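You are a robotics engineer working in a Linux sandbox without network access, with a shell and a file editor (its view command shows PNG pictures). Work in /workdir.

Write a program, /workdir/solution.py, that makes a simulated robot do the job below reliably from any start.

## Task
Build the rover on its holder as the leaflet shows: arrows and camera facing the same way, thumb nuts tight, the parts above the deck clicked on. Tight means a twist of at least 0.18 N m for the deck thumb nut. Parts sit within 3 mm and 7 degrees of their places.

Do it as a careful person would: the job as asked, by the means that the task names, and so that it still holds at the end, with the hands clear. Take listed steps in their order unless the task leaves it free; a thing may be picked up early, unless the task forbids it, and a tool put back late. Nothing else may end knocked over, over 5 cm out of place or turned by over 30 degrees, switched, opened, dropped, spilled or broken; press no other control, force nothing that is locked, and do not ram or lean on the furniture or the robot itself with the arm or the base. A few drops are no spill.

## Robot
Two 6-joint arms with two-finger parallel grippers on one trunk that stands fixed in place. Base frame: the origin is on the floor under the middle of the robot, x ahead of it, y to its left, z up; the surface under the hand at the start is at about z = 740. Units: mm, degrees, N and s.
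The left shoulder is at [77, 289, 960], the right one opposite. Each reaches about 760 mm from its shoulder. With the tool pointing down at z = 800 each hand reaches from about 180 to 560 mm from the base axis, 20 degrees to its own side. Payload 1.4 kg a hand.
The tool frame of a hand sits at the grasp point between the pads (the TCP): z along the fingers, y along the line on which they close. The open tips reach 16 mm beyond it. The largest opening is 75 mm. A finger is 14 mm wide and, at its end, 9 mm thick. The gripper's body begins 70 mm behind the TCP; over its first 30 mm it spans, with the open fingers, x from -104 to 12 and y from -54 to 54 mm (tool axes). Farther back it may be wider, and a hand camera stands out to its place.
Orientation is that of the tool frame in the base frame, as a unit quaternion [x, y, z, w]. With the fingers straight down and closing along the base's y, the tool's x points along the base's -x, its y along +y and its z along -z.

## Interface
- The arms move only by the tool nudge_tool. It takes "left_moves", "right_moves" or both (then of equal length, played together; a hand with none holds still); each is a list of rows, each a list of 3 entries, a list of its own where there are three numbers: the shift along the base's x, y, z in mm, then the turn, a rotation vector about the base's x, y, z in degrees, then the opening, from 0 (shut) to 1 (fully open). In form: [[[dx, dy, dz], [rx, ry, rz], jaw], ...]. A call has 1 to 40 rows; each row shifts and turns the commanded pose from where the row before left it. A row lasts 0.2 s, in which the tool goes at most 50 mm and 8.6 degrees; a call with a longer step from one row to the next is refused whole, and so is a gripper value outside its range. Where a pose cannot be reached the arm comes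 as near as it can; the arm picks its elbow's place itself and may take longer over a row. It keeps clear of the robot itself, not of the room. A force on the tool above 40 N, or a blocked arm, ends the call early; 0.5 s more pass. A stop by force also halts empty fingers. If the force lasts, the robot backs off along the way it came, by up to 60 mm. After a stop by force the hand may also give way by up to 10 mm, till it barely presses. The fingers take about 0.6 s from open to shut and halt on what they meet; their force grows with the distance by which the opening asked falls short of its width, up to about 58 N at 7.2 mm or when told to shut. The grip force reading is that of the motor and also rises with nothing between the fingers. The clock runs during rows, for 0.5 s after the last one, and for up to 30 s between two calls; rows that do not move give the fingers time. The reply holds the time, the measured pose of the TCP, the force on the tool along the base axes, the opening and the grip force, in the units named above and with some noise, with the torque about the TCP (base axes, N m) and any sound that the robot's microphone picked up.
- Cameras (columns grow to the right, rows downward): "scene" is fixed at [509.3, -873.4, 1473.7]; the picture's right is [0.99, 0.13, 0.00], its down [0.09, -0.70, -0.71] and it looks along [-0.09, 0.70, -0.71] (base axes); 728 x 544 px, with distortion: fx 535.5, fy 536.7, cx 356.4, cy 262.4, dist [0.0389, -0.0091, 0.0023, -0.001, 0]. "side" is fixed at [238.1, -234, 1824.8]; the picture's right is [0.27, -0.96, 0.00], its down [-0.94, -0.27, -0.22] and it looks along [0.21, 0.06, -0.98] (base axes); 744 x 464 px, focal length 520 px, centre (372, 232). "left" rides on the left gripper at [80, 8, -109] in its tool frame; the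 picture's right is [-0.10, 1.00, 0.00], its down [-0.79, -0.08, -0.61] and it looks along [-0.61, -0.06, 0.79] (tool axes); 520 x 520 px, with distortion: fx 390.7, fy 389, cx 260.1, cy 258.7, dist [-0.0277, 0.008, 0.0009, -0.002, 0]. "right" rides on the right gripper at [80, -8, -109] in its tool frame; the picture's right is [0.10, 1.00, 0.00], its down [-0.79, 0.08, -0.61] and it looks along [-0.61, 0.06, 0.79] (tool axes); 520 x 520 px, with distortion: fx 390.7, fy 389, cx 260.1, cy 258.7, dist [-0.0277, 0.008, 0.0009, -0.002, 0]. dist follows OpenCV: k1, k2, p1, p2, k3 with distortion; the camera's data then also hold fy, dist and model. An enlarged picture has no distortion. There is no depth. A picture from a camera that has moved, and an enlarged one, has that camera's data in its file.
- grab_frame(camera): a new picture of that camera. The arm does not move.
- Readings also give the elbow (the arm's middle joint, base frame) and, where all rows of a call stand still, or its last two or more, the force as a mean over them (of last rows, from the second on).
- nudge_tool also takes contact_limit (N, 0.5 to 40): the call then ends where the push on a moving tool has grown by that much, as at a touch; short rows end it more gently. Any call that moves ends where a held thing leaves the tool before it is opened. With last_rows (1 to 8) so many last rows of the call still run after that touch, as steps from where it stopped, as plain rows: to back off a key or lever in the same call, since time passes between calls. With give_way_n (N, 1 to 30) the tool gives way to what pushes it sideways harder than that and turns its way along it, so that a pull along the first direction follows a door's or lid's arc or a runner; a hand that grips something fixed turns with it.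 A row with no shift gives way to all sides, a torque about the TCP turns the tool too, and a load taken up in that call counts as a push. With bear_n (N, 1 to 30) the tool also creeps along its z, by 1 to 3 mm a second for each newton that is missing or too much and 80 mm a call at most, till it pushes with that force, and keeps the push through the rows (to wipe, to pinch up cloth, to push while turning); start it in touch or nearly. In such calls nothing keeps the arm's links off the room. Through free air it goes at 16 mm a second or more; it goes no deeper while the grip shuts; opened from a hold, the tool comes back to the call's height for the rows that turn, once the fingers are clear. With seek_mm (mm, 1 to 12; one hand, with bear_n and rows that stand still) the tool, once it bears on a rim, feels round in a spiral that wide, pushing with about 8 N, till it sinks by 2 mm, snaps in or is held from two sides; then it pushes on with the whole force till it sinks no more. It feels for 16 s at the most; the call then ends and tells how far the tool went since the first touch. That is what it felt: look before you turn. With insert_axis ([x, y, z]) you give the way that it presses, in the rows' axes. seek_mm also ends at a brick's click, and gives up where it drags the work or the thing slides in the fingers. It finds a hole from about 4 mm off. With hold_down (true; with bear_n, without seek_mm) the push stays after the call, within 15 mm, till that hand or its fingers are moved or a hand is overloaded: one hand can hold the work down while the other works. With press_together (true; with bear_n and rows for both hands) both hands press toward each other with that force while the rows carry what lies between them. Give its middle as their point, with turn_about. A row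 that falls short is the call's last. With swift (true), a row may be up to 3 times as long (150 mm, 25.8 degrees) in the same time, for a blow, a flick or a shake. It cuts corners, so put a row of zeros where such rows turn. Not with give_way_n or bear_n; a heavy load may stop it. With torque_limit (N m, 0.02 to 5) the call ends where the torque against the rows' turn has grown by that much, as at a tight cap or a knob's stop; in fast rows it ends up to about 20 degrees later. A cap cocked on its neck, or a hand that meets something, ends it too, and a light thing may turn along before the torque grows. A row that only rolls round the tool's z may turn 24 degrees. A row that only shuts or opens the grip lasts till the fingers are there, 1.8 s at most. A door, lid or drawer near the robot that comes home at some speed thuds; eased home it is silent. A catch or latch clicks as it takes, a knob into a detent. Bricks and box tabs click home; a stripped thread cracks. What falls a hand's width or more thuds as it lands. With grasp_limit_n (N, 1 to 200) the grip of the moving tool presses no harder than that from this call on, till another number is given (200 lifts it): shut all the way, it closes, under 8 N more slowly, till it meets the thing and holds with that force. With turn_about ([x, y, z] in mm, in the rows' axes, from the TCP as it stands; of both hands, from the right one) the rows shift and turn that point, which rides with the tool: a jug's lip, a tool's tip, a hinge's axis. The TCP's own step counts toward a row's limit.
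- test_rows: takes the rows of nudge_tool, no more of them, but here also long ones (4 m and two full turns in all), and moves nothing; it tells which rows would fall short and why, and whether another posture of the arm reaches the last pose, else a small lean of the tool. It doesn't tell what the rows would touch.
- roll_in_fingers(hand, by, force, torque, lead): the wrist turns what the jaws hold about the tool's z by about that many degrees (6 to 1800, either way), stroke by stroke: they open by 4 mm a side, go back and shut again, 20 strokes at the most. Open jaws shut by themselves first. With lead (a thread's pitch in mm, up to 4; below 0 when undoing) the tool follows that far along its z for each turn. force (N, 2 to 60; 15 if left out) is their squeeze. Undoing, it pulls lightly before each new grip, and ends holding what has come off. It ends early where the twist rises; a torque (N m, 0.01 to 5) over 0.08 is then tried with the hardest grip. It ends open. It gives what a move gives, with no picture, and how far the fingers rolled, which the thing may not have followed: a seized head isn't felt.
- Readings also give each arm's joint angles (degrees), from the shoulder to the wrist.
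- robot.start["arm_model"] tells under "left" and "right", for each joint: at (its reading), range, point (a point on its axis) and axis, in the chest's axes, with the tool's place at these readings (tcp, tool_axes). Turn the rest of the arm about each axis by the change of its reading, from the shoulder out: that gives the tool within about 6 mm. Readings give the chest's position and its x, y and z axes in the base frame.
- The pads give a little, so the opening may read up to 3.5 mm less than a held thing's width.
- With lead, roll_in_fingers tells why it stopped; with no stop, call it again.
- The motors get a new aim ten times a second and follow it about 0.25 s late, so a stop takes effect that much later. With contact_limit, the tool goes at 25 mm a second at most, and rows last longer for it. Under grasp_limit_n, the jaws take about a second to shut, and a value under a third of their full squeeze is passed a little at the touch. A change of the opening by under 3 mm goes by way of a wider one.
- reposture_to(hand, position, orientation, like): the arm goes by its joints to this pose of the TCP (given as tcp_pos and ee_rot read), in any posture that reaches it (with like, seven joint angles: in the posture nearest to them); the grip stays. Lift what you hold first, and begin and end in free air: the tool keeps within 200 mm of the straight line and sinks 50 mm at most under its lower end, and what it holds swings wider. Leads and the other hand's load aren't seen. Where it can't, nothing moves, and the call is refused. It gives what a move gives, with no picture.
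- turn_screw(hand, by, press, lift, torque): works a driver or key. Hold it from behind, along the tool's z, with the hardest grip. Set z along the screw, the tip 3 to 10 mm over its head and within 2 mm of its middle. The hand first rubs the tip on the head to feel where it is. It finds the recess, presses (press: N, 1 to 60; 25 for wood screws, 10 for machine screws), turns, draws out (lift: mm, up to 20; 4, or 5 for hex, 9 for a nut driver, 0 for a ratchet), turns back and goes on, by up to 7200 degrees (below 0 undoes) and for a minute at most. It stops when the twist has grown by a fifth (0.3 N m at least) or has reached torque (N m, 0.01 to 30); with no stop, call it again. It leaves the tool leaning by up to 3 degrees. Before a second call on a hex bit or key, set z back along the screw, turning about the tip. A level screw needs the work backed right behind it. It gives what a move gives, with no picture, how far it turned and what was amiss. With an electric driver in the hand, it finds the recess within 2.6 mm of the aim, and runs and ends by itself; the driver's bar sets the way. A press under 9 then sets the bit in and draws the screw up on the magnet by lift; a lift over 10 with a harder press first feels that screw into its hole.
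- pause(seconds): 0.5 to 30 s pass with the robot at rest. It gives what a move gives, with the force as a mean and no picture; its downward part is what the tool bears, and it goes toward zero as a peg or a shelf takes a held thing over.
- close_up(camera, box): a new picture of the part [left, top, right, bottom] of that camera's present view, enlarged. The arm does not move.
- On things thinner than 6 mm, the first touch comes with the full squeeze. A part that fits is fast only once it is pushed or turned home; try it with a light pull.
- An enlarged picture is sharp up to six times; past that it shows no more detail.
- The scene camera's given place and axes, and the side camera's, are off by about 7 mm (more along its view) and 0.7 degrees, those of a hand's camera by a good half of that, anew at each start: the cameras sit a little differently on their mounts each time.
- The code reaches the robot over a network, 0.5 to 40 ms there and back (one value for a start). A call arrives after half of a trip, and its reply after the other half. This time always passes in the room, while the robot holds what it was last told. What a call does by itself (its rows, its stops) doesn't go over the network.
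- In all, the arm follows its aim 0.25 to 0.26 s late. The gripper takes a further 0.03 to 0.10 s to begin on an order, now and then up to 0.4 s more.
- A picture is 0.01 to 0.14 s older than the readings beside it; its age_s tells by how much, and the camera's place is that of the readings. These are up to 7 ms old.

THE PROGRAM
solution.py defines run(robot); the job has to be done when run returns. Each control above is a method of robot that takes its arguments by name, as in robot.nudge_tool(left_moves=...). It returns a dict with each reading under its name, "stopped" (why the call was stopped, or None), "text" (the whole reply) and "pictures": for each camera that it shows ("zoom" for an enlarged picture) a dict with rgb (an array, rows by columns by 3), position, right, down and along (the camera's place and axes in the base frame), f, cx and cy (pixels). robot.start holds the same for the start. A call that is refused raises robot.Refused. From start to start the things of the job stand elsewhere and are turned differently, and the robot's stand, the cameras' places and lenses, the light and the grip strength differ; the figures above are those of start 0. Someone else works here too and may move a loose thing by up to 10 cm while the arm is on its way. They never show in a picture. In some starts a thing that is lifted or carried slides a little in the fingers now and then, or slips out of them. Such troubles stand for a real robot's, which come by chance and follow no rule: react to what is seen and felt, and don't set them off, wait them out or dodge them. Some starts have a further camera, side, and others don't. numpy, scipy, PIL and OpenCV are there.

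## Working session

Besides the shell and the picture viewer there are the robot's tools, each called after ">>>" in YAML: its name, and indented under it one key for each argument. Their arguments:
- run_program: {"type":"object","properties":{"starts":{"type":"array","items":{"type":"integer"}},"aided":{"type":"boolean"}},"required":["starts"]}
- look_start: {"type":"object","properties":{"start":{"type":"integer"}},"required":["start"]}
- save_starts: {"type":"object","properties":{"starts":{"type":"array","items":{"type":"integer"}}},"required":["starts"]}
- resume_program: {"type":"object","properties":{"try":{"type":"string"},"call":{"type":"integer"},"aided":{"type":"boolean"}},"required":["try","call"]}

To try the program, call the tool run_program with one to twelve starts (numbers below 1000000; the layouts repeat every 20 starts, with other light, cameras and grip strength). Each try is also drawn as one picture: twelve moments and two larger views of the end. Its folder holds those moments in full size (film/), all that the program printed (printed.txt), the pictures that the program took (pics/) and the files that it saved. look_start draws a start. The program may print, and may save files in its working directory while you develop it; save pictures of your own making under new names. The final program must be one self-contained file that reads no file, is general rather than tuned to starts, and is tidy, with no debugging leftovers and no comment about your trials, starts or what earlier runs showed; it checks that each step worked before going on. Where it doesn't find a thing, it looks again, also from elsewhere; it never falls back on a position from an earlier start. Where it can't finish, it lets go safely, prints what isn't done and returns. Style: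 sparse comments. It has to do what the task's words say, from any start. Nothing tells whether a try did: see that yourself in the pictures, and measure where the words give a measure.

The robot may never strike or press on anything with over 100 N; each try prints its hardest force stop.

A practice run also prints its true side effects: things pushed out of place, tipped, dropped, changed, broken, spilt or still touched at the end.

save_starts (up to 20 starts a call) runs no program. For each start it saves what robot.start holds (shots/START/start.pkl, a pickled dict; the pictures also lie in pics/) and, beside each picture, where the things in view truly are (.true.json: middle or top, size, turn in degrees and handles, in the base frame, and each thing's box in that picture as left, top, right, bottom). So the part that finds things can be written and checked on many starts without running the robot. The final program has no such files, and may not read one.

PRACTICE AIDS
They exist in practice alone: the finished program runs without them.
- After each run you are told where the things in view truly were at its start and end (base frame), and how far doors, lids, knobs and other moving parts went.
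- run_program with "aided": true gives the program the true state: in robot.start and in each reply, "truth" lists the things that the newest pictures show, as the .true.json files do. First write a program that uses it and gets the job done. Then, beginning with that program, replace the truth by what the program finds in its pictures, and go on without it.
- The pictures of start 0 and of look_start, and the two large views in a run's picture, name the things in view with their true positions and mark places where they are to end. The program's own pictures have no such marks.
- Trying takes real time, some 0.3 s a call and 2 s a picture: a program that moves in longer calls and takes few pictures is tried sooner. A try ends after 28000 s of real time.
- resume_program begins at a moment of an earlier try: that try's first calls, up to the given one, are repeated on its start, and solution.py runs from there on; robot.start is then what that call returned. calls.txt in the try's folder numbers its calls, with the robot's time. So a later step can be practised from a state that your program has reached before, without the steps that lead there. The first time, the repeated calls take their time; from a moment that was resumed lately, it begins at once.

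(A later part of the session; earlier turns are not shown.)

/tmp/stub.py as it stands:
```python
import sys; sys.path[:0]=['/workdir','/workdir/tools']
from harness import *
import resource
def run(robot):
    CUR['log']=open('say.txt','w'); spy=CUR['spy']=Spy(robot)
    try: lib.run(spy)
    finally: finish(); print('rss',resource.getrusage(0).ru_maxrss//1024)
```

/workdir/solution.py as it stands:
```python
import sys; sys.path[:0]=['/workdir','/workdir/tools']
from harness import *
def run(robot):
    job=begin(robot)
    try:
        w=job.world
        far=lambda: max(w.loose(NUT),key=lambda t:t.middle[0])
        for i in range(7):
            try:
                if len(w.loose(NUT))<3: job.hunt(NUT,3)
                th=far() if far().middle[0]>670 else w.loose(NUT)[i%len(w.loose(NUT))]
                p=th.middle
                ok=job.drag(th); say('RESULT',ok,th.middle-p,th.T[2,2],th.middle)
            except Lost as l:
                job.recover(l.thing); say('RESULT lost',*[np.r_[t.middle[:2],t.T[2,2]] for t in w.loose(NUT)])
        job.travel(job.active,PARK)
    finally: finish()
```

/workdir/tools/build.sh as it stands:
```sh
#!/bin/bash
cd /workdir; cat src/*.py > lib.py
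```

>>> run_program:
  starts: [210,230,250,270]

```text
start 210: the program ran to its end; ended at 267 s after 127 calls; force stops 0; side effects: none; picture: runs/041_start210/film.png
truly, at the start (base frame, mm): wheel drive middle [593.0, 375.0, 762.0], turned 14.0 degrees; wheel drive middle [516.0, 73.0, 762.0], turned 57.0 degrees; wheel drive middle [529.0, 222.0, 762.0], turned 13.0 degrees; battery pack middle [338.0, 35.0, 752.0], turned 90.0 degrees; deck spacer middle [327.0, -196.0, 760.0], turned 89.0 degrees; deck spacer middle [404.0, 239.0, 760.0], turned 121.0 degrees; deck spacer middle [443.0, 77.0, 760.0], turned 107.0 degrees; rover deck middle [477.0, -408.0, 754.0], turned 85.0 degrees; deck thumb nut middle [462.0, 284.0, 747.0], turned -24.0 degrees; deck thumb nut middle [570.0, 294.0, 747.0], turned -8.0 degrees; deck thumb nut middle [778.0, 145.0, 747.0], turned 16.0 degrees; driver board middle [619.0, -215.0, 749.0], turned -161.0 degrees; camera mast middle [753.0, -494.0, 787.0], turned 145.0 degrees; mast camera middle [490.0, -620.0, 763.0], turned 41.0 degrees; stop button middle [660.0, -398.0, 755.0], turned 32.0 degrees; rover chassis middle [450.0, -130.0, 793.0], turned -90.0 degrees
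truly, at the end (base frame, mm): wheel drive middle [593.0, 375.0, 762.0], turned 14.0 degrees; wheel drive middle [516.0, 73.0, 762.0], turned 57.0 degrees; wheel drive middle [529.0, 222.0, 762.0], turned 13.0 degrees; battery pack middle [338.0, 35.0, 752.0], turned 90.0 degrees; deck spacer middle [327.0, -196.0, 760.0], turned 89.0 degrees; deck spacer middle [404.0, 239.0, 760.0], turned 121.0 degrees; deck spacer middle [443.0, 77.0, 760.0], turned 107.0 degrees; rover deck middle [477.0, -408.0, 754.0], turned 85.0 degrees; deck thumb nut middle [462.0, 284.0, 747.0], turned -24.0 degrees; deck thumb nut middle [533.0, 284.0, 747.0], turned -8.0 degrees; deck thumb nut middle [603.0, 298.0, 747.0], turned 20.0 degrees; driver board middle [619.0, -215.0, 749.0], turned -161.0 degrees; camera mast middle [753.0, -494.0, 787.0], turned 145.0 degrees; mast camera middle [490.0, -620.0, 763.0], turned 41.0 degrees; stop button middle [660.0, -398.0, 755.0], turned 32.0 degrees; rover chassis middle [450.0, -130.0, 793.0], turned -90.0 degrees
calls 127 cpu 65

start 230: the program ran to its end; ended at 284 s after 127 calls; force stops 0; side effects: none; picture: runs/041_start230/film.png
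truly, at the start (base frame, mm): wheel drive middle [593.0, 375.0, 762.0], turned 14.0 degrees; wheel drive middle [516.0, 73.0, 762.0], turned 57.0 degrees; wheel drive middle [529.0, 222.0, 762.0], turned 13.0 degrees; battery pack middle [338.0, 35.0, 752.0], turned 90.0 degrees; deck spacer middle [327.0, -196.0, 760.0], turned 89.0 degrees; deck spacer middle [404.0, 239.0, 760.0], turned 121.0 degrees; deck spacer middle [443.0, 77.0, 760.0], turned 107.0 degrees; rover deck middle [477.0, -408.0, 754.0], turned 85.0 degrees; deck thumb nut middle [462.0, 284.0, 747.0], turned -24.0 degrees; deck thumb nut middle [570.0, 294.0, 747.0], turned -8.0 degrees; deck thumb nut middle [778.0, 145.0, 747.0], turned 16.0 degrees; driver board middle [619.0, -215.0, 749.0], turned -161.0 degrees; camera mast middle [753.0, -494.0, 787.0], turned 145.0 degrees; mast camera middle [490.0, -620.0, 763.0], turned 41.0 degrees; stop button middle [660.0, -398.0, 755.0], turned 32.0 degrees; rover chassis middle [450.0, -130.0, 793.0], turned -90.0 degrees
truly, at the end (base frame, mm): wheel drive middle [593.0, 375.0, 762.0], turned 14.0 degrees; wheel drive middle [516.0, 73.0, 762.0], turned 57.0 degrees; wheel drive middle [529.0, 222.0, 762.0], turned 13.0 degrees; battery pack middle [338.0, 35.0, 752.0], turned 90.0 degrees; deck spacer middle [327.0, -196.0, 760.0], turned 89.0 degrees; deck spacer middle [404.0, 239.0, 760.0], turned 121.0 degrees; deck spacer middle [443.0, 77.0, 760.0], turned 107.0 degrees; rover deck middle [477.0, -408.0, 754.0], turned 85.0 degrees; deck thumb nut middle [454.0, 194.0, 747.0], turned -25.0 degrees; deck thumb nut middle [522.0, 283.0, 747.0], turned -6.0 degrees; deck thumb nut middle [639.0, 291.0, 747.0], turned 10.0 degrees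; driver board middle [619.0, -215.0, 749.0], turned -161.0 degrees; camera mast middle [753.0, -494.0, 787.0], turned 145.0 degrees; mast camera middle [490.0, -620.0, 763.0], turned 41.0 degrees; stop button middle [660.0, -398.0, 755.0], turned 32.0 degrees; rover chassis middle [450.0, -130.0, 793.0], turned -90.0 degrees
calls 127 cpu 76

start 250: the program ran to its end; ended at 279 s after 127 calls; force stops 0; side effects: none; picture: runs/041_start250/film.png
truly, at the start (base frame, mm): wheel drive middle [594.0, 375.0, 762.0], turned 14.0 degrees; wheel drive middle [516.0, 73.0, 762.0], turned 57.0 degrees; wheel drive middle [529.0, 222.0, 762.0], turned 13.0 degrees; battery pack middle [338.0, 34.0, 752.0], turned 90.0 degrees; deck spacer middle [327.0, -196.0, 760.0], turned 89.0 degrees; deck spacer middle [404.0, 239.0, 760.0], turned 121.0 degrees; deck spacer middle [443.0, 77.0, 760.0], turned 107.0 degrees; rover deck middle [477.0, -408.0, 754.0], turned 85.0 degrees; deck thumb nut middle [462.0, 283.0, 747.0], turned -24.0 degrees; deck thumb nut middle [570.0, 294.0, 747.0], turned -8.0 degrees; deck thumb nut middle [778.0, 145.0, 747.0], turned 16.0 degrees; driver board middle [619.0, -216.0, 749.0], turned -161.0 degrees; camera mast middle [753.0, -495.0, 787.0], turned 145.0 degrees; mast camera middle [489.0, -620.0, 763.0], turned 41.0 degrees; stop button middle [660.0, -398.0, 755.0], turned 32.0 degrees; rover chassis middle [450.0, -130.0, 793.0], turned -90.0 degrees
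truly, at the end (base frame, mm): wheel drive middle [594.0, 375.0, 762.0], turned 14.0 degrees; wheel drive middle [516.0, 73.0, 762.0], turned 57.0 degrees; wheel drive middle [510.0, 218.0, 762.0], turned 40.0 degrees; battery pack middle [338.0, 34.0, 752.0], turned 90.0 degrees; deck spacer middle [327.0, -196.0, 760.0], turned 89.0 degrees; deck spacer middle [404.0, 239.0, 760.0], turned 121.0 degrees; deck spacer middle [443.0, 77.0, 760.0], turned 107.0 degrees; rover deck middle [477.0, -408.0, 754.0], turned 85.0 degrees; deck thumb nut middle [459.0, 269.0, 747.0], turned -23.0 degrees; deck thumb nut middle [517.0, 300.0, 747.0], turned -8.0 degrees; deck thumb nut middle [656.0, 258.0, 747.0], turned 12.0 degrees; driver board middle [619.0, -216.0, 749.0], turned -161.0 degrees; camera mast middle [753.0, -495.0, 787.0], turned 145.0 degrees; mast camera middle [489.0, -620.0, 763.0], turned 41.0 degrees; stop button middle [660.0, -398.0, 755.0], turned 32.0 degrees; rover chassis middle [450.0, -130.0, 793.0], turned -90.0 degrees
calls 127 cpu 67

start 270: the program ran to its end; ended at 282 s after 129 calls; force stops 0; side effects: none; picture: runs/041_start270/film.png
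truly, at the start (base frame, mm): wheel drive middle [593.0, 375.0, 762.0], turned 14.0 degrees; wheel drive middle [516.0, 73.0, 762.0], turned 57.0 degrees; wheel drive middle [529.0, 222.0, 762.0], turned 13.0 degrees; battery pack middle [338.0, 35.0, 752.0], turned 90.0 degrees; deck spacer middle [327.0, -196.0, 760.0], turned 89.0 degrees; deck spacer middle [404.0, 239.0, 760.0], turned 121.0 degrees; deck spacer middle [443.0, 77.0, 760.0], turned 107.0 degrees; rover deck middle [477.0, -408.0, 754.0], turned 85.0 degrees; deck thumb nut middle [462.0, 284.0, 747.0], turned -24.0 degrees; deck thumb nut middle [570.0, 294.0, 747.0], turned -8.0 degrees; deck thumb nut middle [778.0, 145.0, 747.0], turned 16.0 degrees; driver board middle [619.0, -215.0, 749.0], turned -161.0 degrees; camera mast middle [753.0, -494.0, 787.0], turned 145.0 degrees; mast camera middle [490.0, -620.0, 763.0], turned 41.0 degrees; stop button middle [660.0, -398.0, 755.0], turned 32.0 degrees; rover chassis middle [450.0, -130.0, 793.0], turned -90.0 degrees
truly, at the end (base frame, mm): wheel drive middle [593.0, 375.0, 762.0], turned 14.0 degrees; wheel drive middle [516.0, 73.0, 762.0], turned 57.0 degrees; wheel drive middle [529.0, 222.0, 762.0], turned 13.0 degrees; battery pack middle [338.0, 35.0, 752.0], turned 90.0 degrees; deck spacer middle [327.0, -196.0, 760.0], turned 89.0 degrees; deck spacer middle [404.0, 239.0, 760.0], turned 121.0 degrees; deck spacer middle [443.0, 77.0, 760.0], turned 107.0 degrees; rover deck middle [477.0, -408.0, 754.0], turned 85.0 degrees; deck thumb nut middle [450.0, 226.0, 747.0], turned -29.0 degrees; deck thumb nut middle [570.0, 294.0, 747.0], turned -8.0 degrees; deck thumb nut middle [629.0, 310.0, 747.0], turned 15.0 degrees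; driver board middle [619.0, -215.0, 749.0], turned -161.0 degrees; camera mast middle [753.0, -494.0, 787.0], turned 145.0 degrees; mast camera middle [490.0, -620.0, 763.0], turned 41.0 degrees; stop button middle [660.0, -398.0, 755.0], turned 32.0 degrees; rover chassis middle [450.0, -130.0, 793.0], turned -90.0 degrees
calls 129 cpu 69
```

```bash
cd /workdir; for s in 210 230 250 270; do echo $s; grep -E "== drag|pressed|dragged|RESULT|LOST" runs/041_start$s/say.txt | sed 's/thumb nut //; s/== //' | awk '{$1="";printf "%s", $0; if ($2=="RESULT") print ""}' | cut -c1-250; done
```

```text
210
 drag [775.8 151.8 747.1] left [11.8 91.0 32.8 -1.5 100.1 94.8] [-69.3 40.0 0.0] 112.00 pressed [0.2 -0.8 -1.7] dragged [-88.3 1.3 -16.7] [-80.0 0.0 0.0] RESULT True [-50.9 -0.9 2.4] 1.00 [724.9 150.9 749.5]
 drag [724.9 150.9 749.5] left [12.3 77.7 52.1 1.6 99.5 96.6] [-56.6 56.6 0.0] 148.30 pressed [1.3 0.7 -2.0] dragged [-55.7 53.4 -2.3] [-56.6 56.6 0.0] RESULT True [-53.1 53.2 0.7] 1.00 [671.7 204.2 750.2]
 drag [671.7 204.2 750.2] left [12.4 65.9 64.0 12.3 85.0 -66.7] [-20.7 77.3 0.0] 165.50 pressed [2.8 1.0 -0.0] dragged [-6.6 -28.6 -1.3] [-6.5 -24.1 0.0] RESULT True [2.6 -8.9 0.3] 1.00 [674.3 195.3 750.5]
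 drag [674.3 195.3 750.5] left [8.9 67.2 61.1 13.9 95.7 65.6] [-12.9 48.3 0.0] 184.60 pressed [0.4 -2.1 -1.5] dragged [-23.7 57.5 -10.2] [-12.9 48.3 0.0] RESULT True [3.4 28.6 -0.1] 1.00 [677.6 223.9 750.4]
 drag [677.6 223.9 750.4] left [5.6 68.0 59.6 14.4 93.5 63.2] [-40.0 69.3 0.0] 203.80 pressed [2.4 -1.1 -0.5] dragged [-41.6 57.3 -4.2] [-40.0 69.3 0.0] RESULT True [-23.4 47.7 -0.3] 1.00 [654.2 271.5 750.1]
 drag [563.4 299.0 747.5] left [-5.4 63.0 62.6 49.8 81.5 103.9] [-69.3 40.0 0.0] 221.70 pressed [4.7 -0.1 -0.5] dragged [-41.9 -10.7 0.8] [-48.3 -12.9 0.0] RESULT True [-38.9 -10.5 1.9] 1.00 [524.5 288.5 749.4]
 drag [654.2 271.5 750.1] left [-0.3 69.9 51.6 34.3 89.7 88.6] [-77.3 20.7 0.0] 242.50 pressed [2.7 -0.8 -0.1] dragged [-66.1 36.5 0.5] [-69.3 40.0 0.0] RESULT True [-60.0 32.6 0.2] 1.00 [594.2 304.1 750.3]
230
 drag [777.3 153.4 746.7] left [10.0 92.9 29.1 0.2 98.3 93.4] [-77.3 -20.7 0.0] 112.90 pressed [1.4 2.5 -3.6] dragged [-77.3 5.0 0.1] [-80.0 0.0 0.0] RESULT True [-73.0 3.3 -1.9] 1.00 [704.2 156.8 744.8]
 drag [704.2 156.8 744.8] left [11.8 77.2 46.0 19.1 97.5 97.4] [-40.0 69.3 0.0] 152.70 pressed [2.2 -3.3 0.1] dragged [-38.1 61.9 -1.3] [-40.0 69.3 0.0] RESULT True [-33.6 58.1 0.6] 1.00 [670.6 214.8 745.4]
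 drag [670.6 214.8 745.4] left [11.4 66.9 63.1 12.6 84.4 -67.9] [-20.7 77.3 0.0] 170.40 pressed [2.2 -2.8 -0.7] dragged [-33.6 80.3 -11.6] [-20.7 77.3 0.0] RESULT True [-1.3 42.2 -0.0] 1.00 [669.3 257.0 745.4]
 drag [458.7 288.4 746.4] left [6.4 43.3 97.9 31.1 91.8 -55.3] [-20.7 -77.3 0.0] 191.30 pressed [4.1 2.3 0.3] dragged [-20.5 -77.3 -5.8] [-20.7 -77.3 0.0] RESULT True [-12.4 -39.6 2.0] 1.00 [446.3 248.8 748.4]
 drag [669.3 257.0 745.4] left [5.9 66.3 63.8 14.5 106.7 78.3] [-56.6 56.6 0.0] 213.90 pressed [2.4 -0.4 -0.3] dragged [-63.7 52.8 -4.1] [-56.6 56.6 0.0] RESULT True [-41.0 41.9 0.3] 1.00 [628.3 298.9 745.7]
 drag [559.5 300.8 746.7] left [-3.1 58.3 70.2 43.7 93.6 105.0] [-48.3 -12.9 0.0] 235.50 pressed [5.3 0.8 -0.1] dragged [-69.4 -15.9 2.4] [-77.3 -20.7 0.0] RESULT True [-46.6 -11.9 0.7] 1.00 [512.9 288.9 747.4]
 drag [444.4 250.9 748.1] left [7.6 45.6 92.0 38.4 98.9 15.5] [-20.7 -77.3 0.0] 258.30 pressed [1.7 0.4 1.2] dragged [3.7 -74.0 0.6] [-0.0 -80.0 0.0] RESULT True [2.5 -52.6 -0.7] 1.00 [446.9 198.3 747.4]
250
 drag [775.4 152.1 747.1] left [11.5 90.9 32.2 -1.1 100.0 94.7] [-69.3 40.0 0.0] 115.10 pressed [0.9 1.8 -4.4] dragged [-86.5 4.9 -18.0] [-80.0 0.0 0.0] RESULT True [-50.5 -0.8 -0.2] 1.00 [724.9 151.2 746.9]
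 drag [724.9 151.2 746.9] left [7.3 82.3 42.3 6.7 79.8 81.5] [-56.6 56.6 0.0] 152.50 pressed [2.6 0.2 -1.9] dragged [-67.2 38.5 -2.3] [-69.3 40.0 0.0] RESULT True [-66.0 35.3 0.1] 1.00 [659.0 186.5 747.1]
 drag [562.4 300.5 747.3] left [4.6 57.5 70.9 43.5 87.1 -105.8] [-69.3 40.0 0.0] 169.70 pressed [3.5 0.6 -0.9] dragged [-44.1 10.9 0.3] [-48.3 12.9 0.0] RESULT True [-36.7 7.1 1.3] 1.00 [525.7 307.5 748.5]
 drag [659.0 186.5 747.1] left [6.3 68.9 55.8 31.6 83.6 107.1] [12.5 21.7 0.0] 193.20 pressed [-2.3 -4.6 -3.4] dragged [4.3 10.1 -2.4] [12.5 21.7 0.0] RESULT True [6.8 7.4 -0.0] 1.00 [665.7 194.0 747.1]
 drag [455.9 287.6 748.7] left [4.3 49.0 85.4 44.0 101.1 3.0] [-20.7 -77.3 0.0] 215.10 pressed [0.4 4.2 -1.4] dragged [-23.8 -76.1 -9.3] [-20.7 -77.3 0.0] RESULT True [-4.1 -15.3 0.0] 1.00 [451.8 272.2 748.7]
 drag [525.2 306.1 748.4] left [-8.1 53.6 79.8 42.0 81.2 101.8] [-24.1 -6.5 0.0] 236.90 pressed [3.8 1.3 -1.5] dragged [-19.3 -3.1 -0.4] [-24.1 -6.5 0.0] RESULT True [-14.8 -2.9 -0.5] 1.00 [510.4 303.2 748.0]
 drag [665.7 194.0 747.1] left [8.5 63.6 72.8 5.4 95.6 95.6] [-20.7 77.3 0.0] 256.30 pressed [2.0 0.3 -2.3] dragged [-20.4 77.0 -3.1] [-20.7 77.3 0.0] RESULT True [-16.1 68.4 0.5] 1.00 [649.6 262.4 747.5]
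270
 drag [776.8 149.3 747.1] left [10.4 90.8 32.8 -1.5 99.1 94.2] [-77.3 -20.7 0.0] 113.40 pressed [1.7 -0.7 1.7] dragged [-79.8 1.6 -1.5] [-80.0 0.0 0.0] RESULT True [-79.7 2.7 2.7] 1.00 [697.1 152.0 749.8]
 drag [697.1 152.0 749.8] left [12.4 73.5 51.8 17.0 98.1 98.4] [-25.0 43.3 0.0] 150.90 pressed [1.4 0.5 -1.5] dragged [-23.7 42.2 -1.6] [-25.0 43.3 0.0] RESULT True [-20.1 37.4 0.1] 1.00 [677.0 189.4 749.9]
 drag [677.0 189.4 749.9] left [14.0 65.9 67.6 8.3 86.2 -95.3] [-12.9 48.3 0.0] 166.90 pressed [1.0 -0.6 -2.3] dragged [-11.3 44.5 -1.6] [-12.9 48.3 0.0] RESULT True [-12.0 42.6 0.5] 1.00 [665.0 232.0 750.5]
 drag [665.0 232.0 750.5] left [13.8 65.2 68.7 8.6 99.3 -80.5] [-20.7 77.3 0.0] 187.30 pressed [3.0 -1.4 -0.5] dragged [-18.9 72.4 -1.4] [-20.7 77.3 0.0] RESULT True [-6.1 64.0 -0.2] 1.00 [658.9 296.0 750.3]
 drag [457.8 288.2 747.2] left [-2.0 50.1 84.1 44.0 79.5 -2.7] [-20.7 -77.3 0.0] 205.70 pressed [-1.0 -0.8 0.6] dragged [-5.1 -85.8 -7.6] [-0.0 -80.0 0.0] LOST [453.4 237.3 751.2] RESULT lost [658.9 296.0 1.0] [566.0 299.4 1.0] [458.0 273.9 1.0]
 drag [458.0 273.9 747.7] left [12.9 46.2 94.7 39.3 101.7 -78.7] [-20.7 -77.3 0.0] 231.70 pressed [-1.6 5.0 1.5] dragged [-23.1 -70.8 0.2] [-20.7 -77.3 0.0] RESULT True [-13.1 -44.4 1.0] 1.00 [444.9 229.5 748.7]
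 drag [658.9 296.0 750.3] left [5.5 64.2 65.3 22.0 118.4 96.1] [-43.3 25.0 0.0] 254.30 pressed [1.8 -0.8 -1.7] dragged [-40.9 22.6 -0.9] [-43.3 25.0 0.0] RESULT True [-36.2 19.5 0.8] 1.00 [622.7 315.5 751.1]
```

```bash
cd /workdir; cp /tmp/stub.py solution.py; tools/build.sh
```

```text
(no output)
```

>>> run_program:
  starts: [290,213,215,216,218,219,200,203,207,211]

```text
start 290: the program ran to its end; ended at 1937 s after 884 calls; force stops 0; side effects: none; picture: runs/042_start290/film.png
truly, at the start (base frame, mm): wheel drive middle [593.0, 375.0, 762.0], turned 14.0 degrees; wheel drive middle [516.0, 73.0, 762.0], turned 57.0 degrees; wheel drive middle [529.0, 222.0, 762.0], turned 13.0 degrees; battery pack middle [338.0, 35.0, 752.0], turned 90.0 degrees; deck spacer middle [327.0, -196.0, 760.0], turned 89.0 degrees; deck spacer middle [404.0, 239.0, 760.0], turned 121.0 degrees; deck spacer middle [443.0, 77.0, 760.0], turned 107.0 degrees; rover deck middle [477.0, -408.0, 754.0], turned 85.0 degrees; deck thumb nut middle [462.0, 284.0, 747.0], turned -24.0 degrees; deck thumb nut middle [570.0, 294.0, 747.0], turned -8.0 degrees; deck thumb nut middle [778.0, 145.0, 747.0], turned 16.0 degrees; driver board middle [619.0, -215.0, 749.0], turned -161.0 degrees; camera mast middle [753.0, -494.0, 787.0], turned 145.0 degrees; mast camera middle [490.0, -620.0, 763.0], turned 41.0 degrees; stop button middle [660.0, -398.0, 755.0], turned 32.0 degrees; rover chassis middle [450.0, -130.0, 793.0], turned -90.0 degrees
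truly, at the end (base frame, mm): wheel drive middle [541.0, -122.0, 782.0], turned -1.0 degrees; wheel drive middle [404.0, -58.0, 782.0], turned 120.0 degrees; wheel drive middle [417.0, -209.0, 782.0], turned -121.0 degrees; battery pack middle [450.0, -130.0, 782.0], turned 90.0 degrees; deck spacer middle [367.0, -129.0, 790.0], turned 10.0 degrees; deck spacer middle [498.0, -54.0, 790.0], turned 114.0 degrees; deck spacer middle [497.0, -205.0, 790.0], turned -92.0 degrees; rover deck middle [450.0, -129.0, 823.0], turned -91.0 degrees; deck thumb nut middle [367.0, -129.0, 822.0], turned -47.0 degrees; deck thumb nut middle [497.0, -205.0, 822.0], turned -135.0 degrees; deck thumb nut middle [498.0, -54.0, 822.0], turned 87.0 degrees; driver board middle [506.0, -130.0, 828.0], turned -91.0 degrees; camera mast middle [450.0, -129.0, 863.0], turned 179.0 degrees; mast camera middle [450.0, -129.0, 923.0], turned -90.0 degrees; stop button middle [432.0, -179.0, 831.0], turned -179.0 degrees; rover chassis middle [450.0, -129.0, 793.0], turned -90.0 degrees
The rover is built.
calls 884 cpu 127
rss 372

start 213: the program ran to its end; ended at 1722 s after 761 calls; force stops 0; side effects: none; picture: runs/042_start213/film.png
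truly, at the start (base frame, mm): wheel drive middle [440.0, 235.0, 762.0], turned -71.0 degrees; wheel drive middle [680.0, 179.0, 762.0], turned -157.0 degrees; wheel drive middle [622.0, -104.0, 762.0], turned 119.0 degrees; battery pack middle [417.0, 74.0, 752.0], turned -5.0 degrees; deck spacer middle [488.0, 50.0, 760.0], turned 119.0 degrees; deck spacer middle [316.0, -102.0, 760.0], turned 91.0 degrees; deck spacer middle [333.0, 356.0, 760.0], turned -55.0 degrees; rover deck middle [431.0, -470.0, 754.0], turned -91.0 degrees; deck thumb nut middle [442.0, 5.0, 747.0], turned 114.0 degrees; deck thumb nut middle [491.0, 102.0, 747.0], turned -164.0 degrees; deck thumb nut middle [402.0, 140.0, 747.0], turned -71.0 degrees; driver board middle [618.0, -258.0, 749.0], turned 104.0 degrees; camera mast middle [665.0, -571.0, 787.0], turned 13.0 degrees; mast camera middle [576.0, -448.0, 763.0], turned -175.0 degrees; stop button middle [578.0, -556.0, 755.0], turned -150.0 degrees; wheel rest middle [614.0, 140.0, 750.0], turned -90.0 degrees
truly, at the end (base frame, mm): wheel drive middle [404.0, -58.0, 782.0], turned 120.0 degrees; wheel drive middle [540.0, -122.0, 782.0], turned 0.0 degrees; wheel drive middle [417.0, -209.0, 782.0], turned -120.0 degrees; battery pack middle [450.0, -130.0, 782.0], turned 90.0 degrees; deck spacer middle [496.0, -205.0, 790.0], turned 159.0 degrees; deck spacer middle [366.0, -129.0, 790.0], turned -104.0 degrees; deck spacer middle [497.0, -55.0, 790.0], turned -84.0 degrees; rover deck middle [449.0, -130.0, 823.0], turned -90.0 degrees; deck thumb nut middle [367.0, -129.0, 822.0], turned 42.0 degrees; deck thumb nut middle [498.0, -55.0, 822.0], turned -132.0 degrees; deck thumb nut middle [497.0, -205.0, 822.0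], turned -37.0 degrees; driver board middle [505.0, -130.0, 828.0], turned 90.0 degrees; camera mast middle [449.0, -130.0, 863.0], turned 180.0 degrees; mast camera middle [449.0, -130.0, 923.0], turned -89.0 degrees; stop button middle [431.0, -180.0, 831.0], turned 95.0 degrees; rover chassis middle [450.0, -130.0, 793.0], turned -90.0 degrees
The rover is built.
calls 761 cpu 113
rss 386

start 215: the program ran to its end; ended at 1594 s after 712 calls; force stops 0; side effects: none; picture: runs/042_start215/film.png
truly, at the start (base frame, mm): wheel drive middle [334.0, 297.0, 762.0], turned 51.0 degrees; wheel drive middle [537.0, 263.0, 762.0], turned 115.0 degrees; wheel drive middle [514.0, 39.0, 771.0], turned -141.0 degrees; battery pack middle [352.0, 171.0, 752.0], turned 24.0 degrees; deck spacer middle [607.0, -5.0, 760.0], turned -118.0 degrees; deck spacer middle [685.0, 114.0, 760.0], turned -150.0 degrees; deck spacer middle [320.0, -15.0, 760.0], turned 33.0 degrees; rover deck middle [427.0, -457.0, 754.0], turned 108.0 degrees; deck thumb nut middle [270.0, 82.0, 747.0], turned 83.0 degrees; deck thumb nut middle [371.0, 26.0, 747.0], turned 165.0 degrees; deck thumb nut middle [640.0, 64.0, 747.0], turned -147.0 degrees; driver board middle [576.0, -181.0, 749.0], turned 136.0 degrees; camera mast middle [551.0, -261.0, 787.0], turned -29.0 degrees; mast camera middle [413.0, -657.0, 763.0], turned 90.0 degrees; stop button middle [606.0, -460.0, 755.0], turned -28.0 degrees; wheel rest middle [547.0, 77.0, 750.0], turned -93.0 degrees
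truly, at the end (base frame, mm): wheel drive middle [491.0, -172.0, 782.0], turned 0.0 degrees; wheel drive middle [367.0, -259.0, 782.0], turned -120.0 degrees; wheel drive middle [354.0, -109.0, 782.0], turned 120.0 degrees; battery pack middle [400.0, -180.0, 782.0], turned 90.0 degrees; deck spacer middle [447.0, -255.0, 790.0], turned -19.0 degrees; deck spacer middle [448.0, -105.0, 790.0], turned 19.0 degrees; deck spacer middle [317.0, -179.0, 790.0], turned -65.0 degrees; rover deck middle [400.0, -180.0, 823.0], turned -90.0 degrees; deck thumb nut middle [447.0, -255.0, 822.0], turned 158.0 degrees; deck thumb nut middle [317.0, -179.0, 822.0], turned -87.0 degrees; deck thumb nut middle [448.0, -105.0, 822.0], turned -157.0 degrees; driver board middle [456.0, -180.0, 828.0], turned -90.0 degrees; camera mast middle [400.0, -180.0, 863.0], turned -180.0 degrees; mast camera middle [399.0, -180.0, 923.0], turned -89.0 degrees; stop button middle [382.0, -230.0, 831.0], turned 95.0 degrees; rover chassis middle [400.0, -180.0, 793.0], turned -90.0 degrees
The rover is built.
calls 712 cpu 105
rss 389

start 216: the program ran to its end; ended at 1790 s after 809 calls; force stops 0; side effects: none; picture: runs/042_start216/film.png
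truly, at the start (base frame, mm): wheel drive middle [446.0, 255.0, 762.0], turned -102.0 degrees; wheel drive middle [621.0, -93.0, 762.0], turned 29.0 degrees; wheel drive middle [617.0, 48.0, 772.0], turned -177.0 degrees; battery pack middle [515.0, 45.0, 752.0], turned -103.0 degrees; deck spacer middle [645.0, 263.0, 760.0], turned -152.0 degrees; deck spacer middle [367.0, 165.0, 760.0], turned -85.0 degrees; deck spacer middle [381.0, 55.0, 760.0], turned 94.0 degrees; rover deck middle [426.0, -411.0, 754.0], turned -103.0 degrees; deck thumb nut middle [589.0, 333.0, 747.0], turned -135.0 degrees; deck thumb nut middle [453.0, 83.0, 747.0], turned -83.0 degrees; deck thumb nut middle [435.0, 169.0, 747.0], turned -118.0 degrees; driver board middle [622.0, -230.0, 749.0], turned -138.0 degrees; camera mast middle [713.0, -395.0, 787.0], turned 17.0 degrees; mast camera middle [468.0, -672.0, 763.0], turned -73.0 degrees; stop button middle [654.0, -473.0, 755.0], turned -55.0 degrees; rover chassis middle [450.0, -130.0, 793.0], turned -90.0 degrees
truly, at the end (base frame, mm): wheel drive middle [404.0, -58.0, 782.0], turned 120.0 degrees; wheel drive middle [417.0, -208.0, 782.0], turned -120.0 degrees; wheel drive middle [541.0, -122.0, 782.0], turned -1.0 degrees; battery pack middle [450.0, -129.0, 782.0], turned -90.0 degrees; deck spacer middle [498.0, -55.0, 790.0], turned -6.0 degrees; deck spacer middle [496.0, -205.0, 790.0], turned 73.0 degrees; deck spacer middle [367.0, -129.0, 790.0], turned -133.0 degrees; rover deck middle [450.0, -130.0, 823.0], turned -91.0 degrees; deck thumb nut middle [498.0, -55.0, 822.0], turned -13.0 degrees; deck thumb nut middle [367.0, -129.0, 822.0], turned -126.0 degrees; deck thumb nut middle [497.0, -205.0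, 822.0], turned -174.0 degrees; driver board middle [506.0, -130.0, 828.0], turned -91.0 degrees; camera mast middle [450.0, -130.0, 863.0], turned -180.0 degrees; mast camera middle [449.0, -130.0, 923.0], turned -90.0 degrees; stop button middle [431.0, -180.0, 831.0], turned -178.0 degrees; rover chassis middle [450.0, -130.0, 793.0], turned -90.0 degrees
The rover is built.
calls 809 cpu 105
rss 368

start 218: the program ran to its end; ended at 1604 s after 679 calls; force stops 0; side effects: none; picture: runs/042_start218/film.png
truly, at the start (base frame, mm): wheel drive middle [533.0, 293.0, 762.0], turned 21.0 degrees; wheel drive middle [562.0, 49.0, 772.0], turned 177.0 degrees; wheel drive middle [570.0, -261.0, 762.0], turned 89.0 degrees; battery pack middle [371.0, 29.0, 752.0], turned 65.0 degrees; deck spacer middle [465.0, 45.0, 760.0], turned -40.0 degrees; deck spacer middle [454.0, 92.0, 760.0], turned -28.0 degrees; deck spacer middle [723.0, 107.0, 760.0], turned 67.0 degrees; rover deck middle [364.0, -514.0, 754.0], turned 91.0 degrees; deck thumb nut middle [370.0, 198.0, 747.0], turned 118.0 degrees; deck thumb nut middle [308.0, 150.0, 747.0], turned 64.0 degrees; deck thumb nut middle [357.0, -61.0, 747.0], turned 135.0 degrees; driver board middle [310.0, -220.0, 749.0], turned -77.0 degrees; camera mast middle [555.0, -178.0, 787.0], turned -19.0 degrees; mast camera middle [620.0, -356.0, 763.0], turned -32.0 degrees; stop button middle [593.0, -528.0, 755.0], turned 161.0 degrees; rover chassis middle [400.0, -180.0, 793.0], turned -90.0 degrees
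truly, at the end (base frame, mm): wheel drive middle [490.0, -172.0, 782.0], turned 0.0 degrees; wheel drive middle [354.0, -109.0, 782.0], turned 120.0 degrees; wheel drive middle [367.0, -259.0, 782.0], turned -120.0 degrees; battery pack middle [399.0, -180.0, 782.0], turned -90.0 degrees; deck spacer middle [317.0, -179.0, 790.0], turned 59.0 degrees; deck spacer middle [447.0, -256.0, 790.0], turned -114.0 degrees; deck spacer middle [447.0, -105.0, 790.0], turned -140.0 degrees; rover deck middle [400.0, -180.0, 823.0], turned -90.0 degrees; deck thumb nut middle [448.0, -105.0, 822.0], turned 104.0 degrees; deck thumb nut middle [447.0, -255.0, 822.0], turned -159.0 degrees; deck thumb nut middle [317.0, -179.0, 822.0], turned -116.0 degrees; driver board middle [318.0, -216.0, 749.0], turned -76.0 degrees; camera mast middle [555.0, -178.0, 787.0], turned -19.0 degrees; mast camera middle [616.0, -357.0, 763.0], turned -32.0 degrees; stop button middle [382.0, -230.0, 831.0], turned -175.0 degrees; rover chassis middle [400.0, -180.0, 793.0], turned -90.0 degrees
Interrupted: a driver board lies where no hand can take it
Interrupted: a driver board lies where no hand can take it
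Interrupted: a driver board lies where no hand can take it
Not fitted: 1 x driver board, 1 x mast, 1 x camera.
calls 679 cpu 179
rss 534

start 219: the program ran to its end; ended at 1793 s after 780 calls; force stops 0; side effects: none; picture: runs/042_start219/film.png
truly, at the start (base frame, mm): wheel drive middle [382.0, 304.0, 762.0], turned -100.0 degrees; wheel drive middle [623.0, 272.0, 772.0], turned -32.0 degrees; wheel drive middle [511.0, 152.0, 762.0], turned 34.0 degrees; battery pack middle [631.0, -175.0, 752.0], turned 71.0 degrees; deck spacer middle [302.0, -92.0, 760.0], turned 86.0 degrees; deck spacer middle [333.0, 41.0, 760.0], turned -123.0 degrees; deck spacer middle [413.0, 193.0, 760.0], turned 105.0 degrees; rover deck middle [514.0, -433.0, 754.0], turned -90.0 degrees; deck thumb nut middle [492.0, 271.0, 747.0], turned 62.0 degrees; deck thumb nut middle [511.0, 53.0, 747.0], turned 86.0 degrees; deck thumb nut middle [401.0, 125.0, 747.0], turned 118.0 degrees; driver board middle [606.0, -16.0, 749.0], turned -167.0 degrees; camera mast middle [660.0, -373.0, 787.0], turned 170.0 degrees; mast camera middle [658.0, -307.0, 763.0], turned 129.0 degrees; stop button middle [729.0, -395.0, 755.0], turned 46.0 degrees; rover chassis middle [450.0, -130.0, 793.0], turned -90.0 degrees
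truly, at the end (base frame, mm): wheel drive middle [404.0, -58.0, 782.0], turned 119.0 degrees; wheel drive middle [417.0, -208.0, 782.0], turned -120.0 degrees; wheel drive middle [541.0, -122.0, 782.0], turned -1.0 degrees; battery pack middle [450.0, -129.0, 782.0], turned 90.0 degrees; deck spacer middle [366.0, -129.0, 790.0], turned -31.0 degrees; deck spacer middle [497.0, -205.0, 790.0], turned 152.0 degrees; deck spacer middle [497.0, -55.0, 790.0], turned -124.0 degrees; rover deck middle [450.0, -130.0, 823.0], turned -90.0 degrees; deck thumb nut middle [497.0, -205.0, 822.0], turned -21.0 degrees; deck thumb nut middle [498.0, -54.0, 822.0], turned 135.0 degrees; deck thumb nut middle [367.0, -129.0, 822.0], turned -64.0 degrees; driver board middle [506.0, -130.0, 828.0], turned -90.0 degrees; camera mast middle [450.0, -130.0, 863.0], turned 179.0 degrees; mast camera middle [449.0, -130.0, 923.0], turned -90.0 degrees; stop button middle [431.0, -179.0, 831.0], turned -86.0 degrees; rover chassis middle [450.0, -129.0, 793.0], turned -90.0 degrees
The rover is built.
calls 780 cpu 118
rss 378

start 200: the program ran to its end; ended at 1897 s after 836 calls; force stops 0; side effects: none; picture: runs/042_start200/film.png
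truly, at the start (base frame, mm): wheel drive middle [602.0, -36.0, 762.0], turned 57.0 degrees; wheel drive middle [769.0, 126.0, 762.0], turned 153.0 degrees; wheel drive middle [491.0, 265.0, 762.0], turned -90.0 degrees; battery pack middle [438.0, 43.0, 752.0], turned 3.0 degrees; deck spacer middle [351.0, 229.0, 760.0], turned -176.0 degrees; deck spacer middle [403.0, 236.0, 760.0], turned -6.0 degrees; deck spacer middle [315.0, -41.0, 760.0], turned -93.0 degrees; rover deck middle [420.0, -382.0, 754.0], turned -90.0 degrees; deck thumb nut middle [424.0, 120.0, 747.0], turned -153.0 degrees; deck thumb nut middle [628.0, 153.0, 747.0], turned -157.0 degrees; deck thumb nut middle [356.0, 163.0, 747.0], turned 174.0 degrees; driver board middle [381.0, -216.0, 749.0], turned -120.0 degrees; camera mast middle [581.0, -304.0, 787.0], turned 101.0 degrees; mast camera middle [601.0, -439.0, 763.0], turned 86.0 degrees; stop button middle [536.0, -548.0, 755.0], turned -112.0 degrees; servo driver box middle [444.0, 790.0, 748.0], turned -15.0 degrees
truly, at the end (base frame, mm): wheel drive middle [541.0, -122.0, 782.0], turned 0.0 degrees; wheel drive middle [417.0, -209.0, 782.0], turned -120.0 degrees; wheel drive middle [404.0, -59.0, 782.0], turned 120.0 degrees; battery pack middle [450.0, -130.0, 782.0], turned 90.0 degrees; deck spacer middle [499.0, -55.0, 790.0], turned -33.0 degrees; deck spacer middle [496.0, -206.0, 790.0], turned -24.0 degrees; deck spacer middle [367.0, -129.0, 790.0], turned 143.0 degrees; rover deck middle [450.0, -130.0, 823.0], turned -91.0 degrees; deck thumb nut middle [367.0, -129.0, 822.0], turned 154.0 degrees; deck thumb nut middle [498.0, -55.0, 822.0], turned -180.0 degrees; deck thumb nut middle [497.0, -206.0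, 822.0], turned -149.0 degrees; driver board middle [506.0, -131.0, 828.0], turned 89.0 degrees; camera mast middle [450.0, -130.0, 863.0], turned -90.0 degrees; mast camera middle [450.0, -130.0, 923.0], turned -89.0 degrees; stop button middle [431.0, -180.0, 831.0], turned -178.0 degrees; rover chassis middle [450.0, -130.0, 793.0], turned -90.0 degrees
The rover is built.
calls 836 cpu 114
rss 374

start 203: the program ran to its end; ended at 1415 s after 579 calls; force stops 0; side effects: none; picture: runs/042_start203/film.png
truly, at the start (base frame, mm): wheel drive middle [545.0, 186.0, 766.0], turned 142.0 degrees; wheel drive middle [478.0, 14.0, 762.0], turned -6.0 degrees; wheel drive middle [589.0, -274.0, 762.0], turned 166.0 degrees; battery pack middle [311.0, -84.0, 752.0], turned -180.0 degrees; deck spacer middle [275.0, -10.0, 760.0], turned 62.0 degrees; deck spacer middle [690.0, 64.0, 760.0], turned 51.0 degrees; deck spacer middle [356.0, 36.0, 760.0], turned 67.0 degrees; rover deck middle [386.0, -483.0, 754.0], turned -87.0 degrees; deck thumb nut middle [346.0, 127.0, 747.0], turned -115.0 degrees; deck thumb nut middle [277.0, 151.0, 747.0], turned 131.0 degrees; deck thumb nut middle [522.0, 266.0, 747.0], turned 4.0 degrees; driver board middle [567.0, -363.0, 749.0], turned -127.0 degrees; camera mast middle [541.0, -556.0, 787.0], turned 178.0 degrees; mast camera middle [486.0, -717.0, 763.0], turned 138.0 degrees; stop button middle [735.0, -569.0, 755.0], turned -7.0 degrees; wheel rest middle [564.0, 40.0, 750.0], turned -90.0 degrees
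truly, at the end (base frame, mm): wheel drive middle [367.0, -308.0, 782.0], turned -121.0 degrees; wheel drive middle [491.0, -222.0, 782.0], turned -1.0 degrees; wheel drive middle [354.0, -158.0, 782.0], turned 120.0 degrees; battery pack middle [400.0, -229.0, 782.0], turned 89.0 degrees; deck spacer middle [447.0, -306.0, 790.0], turned -21.0 degrees; deck spacer middle [449.0, -155.0, 790.0], turned -138.0 degrees; deck spacer middle [317.0, -228.0, 790.0], turned -19.0 degrees; rover deck middle [400.0, -230.0, 823.0], turned -91.0 degrees; deck thumb nut middle [447.0, -305.0, 822.0], turned 157.0 degrees; deck thumb nut middle [317.0, -229.0, 822.0], turned -116.0 degrees; deck thumb nut middle [448.0, -155.0, 822.0], turned 121.0 degrees; driver board middle [567.0, -363.0, 749.0], turned -127.0 degrees; camera mast middle [541.0, -556.0, 787.0], turned 178.0 degrees; mast camera middle [486.0, -717.0, 763.0], turned 138.0 degrees; stop button middle [764.0, -605.0, 755.0], turned -170.0 degrees; rover chassis middle [400.0, -230.0, 793.0], turned -90.0 degrees
Interrupted: a stop button lies where no hand can take it
Interrupted: a stop button lies where no hand can take it
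Interrupted: a stop button lies where no hand can take it
Not fitted: 1 x stop button, 1 x driver board, 1 x mast, 1 x camera.
calls 579 cpu 125
rss 374

start 207: the program ran to its end; ended at 1872 s after 866 calls; force stops 0; side effects: none; picture: runs/042_start207/film.png
truly, at the start (base frame, mm): wheel drive middle [638.0, 328.0, 762.0], turned -131.0 degrees; wheel drive middle [504.0, 151.0, 762.0], turned 146.0 degrees; wheel drive middle [759.0, 128.0, 762.0], turned -91.0 degrees; battery pack middle [452.0, 39.0, 752.0], turned -24.0 degrees; deck spacer middle [419.0, 320.0, 760.0], turned -102.0 degrees; deck spacer middle [354.0, 275.0, 760.0], turned -46.0 degrees; deck spacer middle [408.0, 150.0, 760.0], turned 97.0 degrees; rover deck middle [405.0, -397.0, 754.0], turned -88.0 degrees; deck thumb nut middle [533.0, 21.0, 747.0], turned -48.0 degrees; deck thumb nut middle [353.0, 179.0, 747.0], turned -105.0 degrees; deck thumb nut middle [527.0, 278.0, 747.0], turned 174.0 degrees; driver board middle [580.0, -331.0, 749.0], turned -83.0 degrees; camera mast middle [485.0, -591.0, 787.0], turned -149.0 degrees; mast camera middle [649.0, -63.0, 763.0], turned -116.0 degrees; stop button middle [641.0, -479.0, 755.0], turned -33.0 degrees
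truly, at the end (base frame, mm): wheel drive middle [417.0, -209.0, 782.0], turned -120.0 degrees; wheel drive middle [404.0, -58.0, 782.0], turned 120.0 degrees; wheel drive middle [541.0, -122.0, 782.0], turned 0.0 degrees; battery pack middle [450.0, -129.0, 782.0], turned -90.0 degrees; deck spacer middle [498.0, -55.0, 790.0], turned -69.0 degrees; deck spacer middle [367.0, -129.0, 790.0], turned -8.0 degrees; deck spacer middle [498.0, -206.0, 790.0], turned -10.0 degrees; rover deck middle [450.0, -129.0, 823.0], turned -91.0 degrees; deck thumb nut middle [497.0, -205.0, 822.0], turned -156.0 degrees; deck thumb nut middle [367.0, -129.0, 822.0], turned -164.0 degrees; deck thumb nut middle [498.0, -55.0, 822.0], turned 142.0 degrees; driver board middle [506.0, -130.0, 828.0], turned 89.0 degrees; camera mast middle [450.0, -129.0, 863.0], turned -90.0 degrees; mast camera middle [449.0, -129.0, 923.0], turned -90.0 degrees; stop button middle [431.0, -179.0, 831.0], turned 1.0 degrees; rover chassis middle [450.0, -130.0, 793.0], turned -90.0 degrees
The rover is built.
calls 866 cpu 114
rss 362

start 211: the program ran to its end; ended at 1850 s after 835 calls; force stops 0; side effects: none; picture: runs/042_start211/film.png
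truly, at the start (base frame, mm): wheel drive middle [421.0, 324.0, 762.0], turned 13.0 degrees; wheel drive middle [668.0, 193.0, 762.0], turned -1.0 degrees; wheel drive middle [506.0, 79.0, 762.0], turned -51.0 degrees; battery pack middle [352.0, 228.0, 752.0], turned 5.0 degrees; deck spacer middle [351.0, 144.0, 760.0], turned -30.0 degrees; deck spacer middle [422.0, 23.0, 760.0], turned -113.0 degrees; deck spacer middle [533.0, 209.0, 760.0], turned -71.0 degrees; rover deck middle [435.0, -394.0, 754.0], turned -100.0 degrees; deck thumb nut middle [398.0, 170.0, 747.0], turned 55.0 degrees; deck thumb nut middle [361.0, -3.0, 747.0], turned 33.0 degrees; deck thumb nut middle [534.0, 284.0, 747.0], turned -35.0 degrees; driver board middle [354.0, -164.0, 749.0], turned -162.0 degrees; camera mast middle [699.0, -431.0, 787.0], turned -115.0 degrees; mast camera middle [633.0, -166.0, 763.0], turned -34.0 degrees; stop button middle [640.0, -229.0, 755.0], turned -17.0 degrees; rover chassis middle [450.0, -130.0, 793.0], turned -90.0 degrees
truly, at the end (base frame, mm): wheel drive middle [404.0, -59.0, 782.0], turned 120.0 degrees; wheel drive middle [541.0, -122.0, 782.0], turned 0.0 degrees; wheel drive middle [418.0, -209.0, 782.0], turned -120.0 degrees; battery pack middle [450.0, -130.0, 782.0], turned 90.0 degrees; deck spacer middle [498.0, -205.0, 790.0], turned 67.0 degrees; deck spacer middle [367.0, -130.0, 790.0], turned 16.0 degrees; deck spacer middle [497.0, -54.0, 790.0], turned -60.0 degrees; rover deck middle [450.0, -130.0, 823.0], turned -90.0 degrees; deck thumb nut middle [498.0, -54.0, 822.0], turned 76.0 degrees; deck thumb nut middle [367.0, -130.0, 822.0], turned 50.0 degrees; deck thumb nut middle [498.0, -205.0, 822.0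], turned 19.0 degrees; driver board middle [506.0, -130.0, 828.0], turned -91.0 degrees; camera mast middle [450.0, -130.0, 863.0], turned 91.0 degrees; mast camera middle [449.0, -130.0, 923.0], turned -91.0 degrees; stop button middle [432.0, -180.0, 831.0], turned 178.0 degrees; rover chassis middle [450.0, -130.0, 793.0], turned -90.0 degrees
The rover is built.
calls 835 cpu 159
rss 373
```

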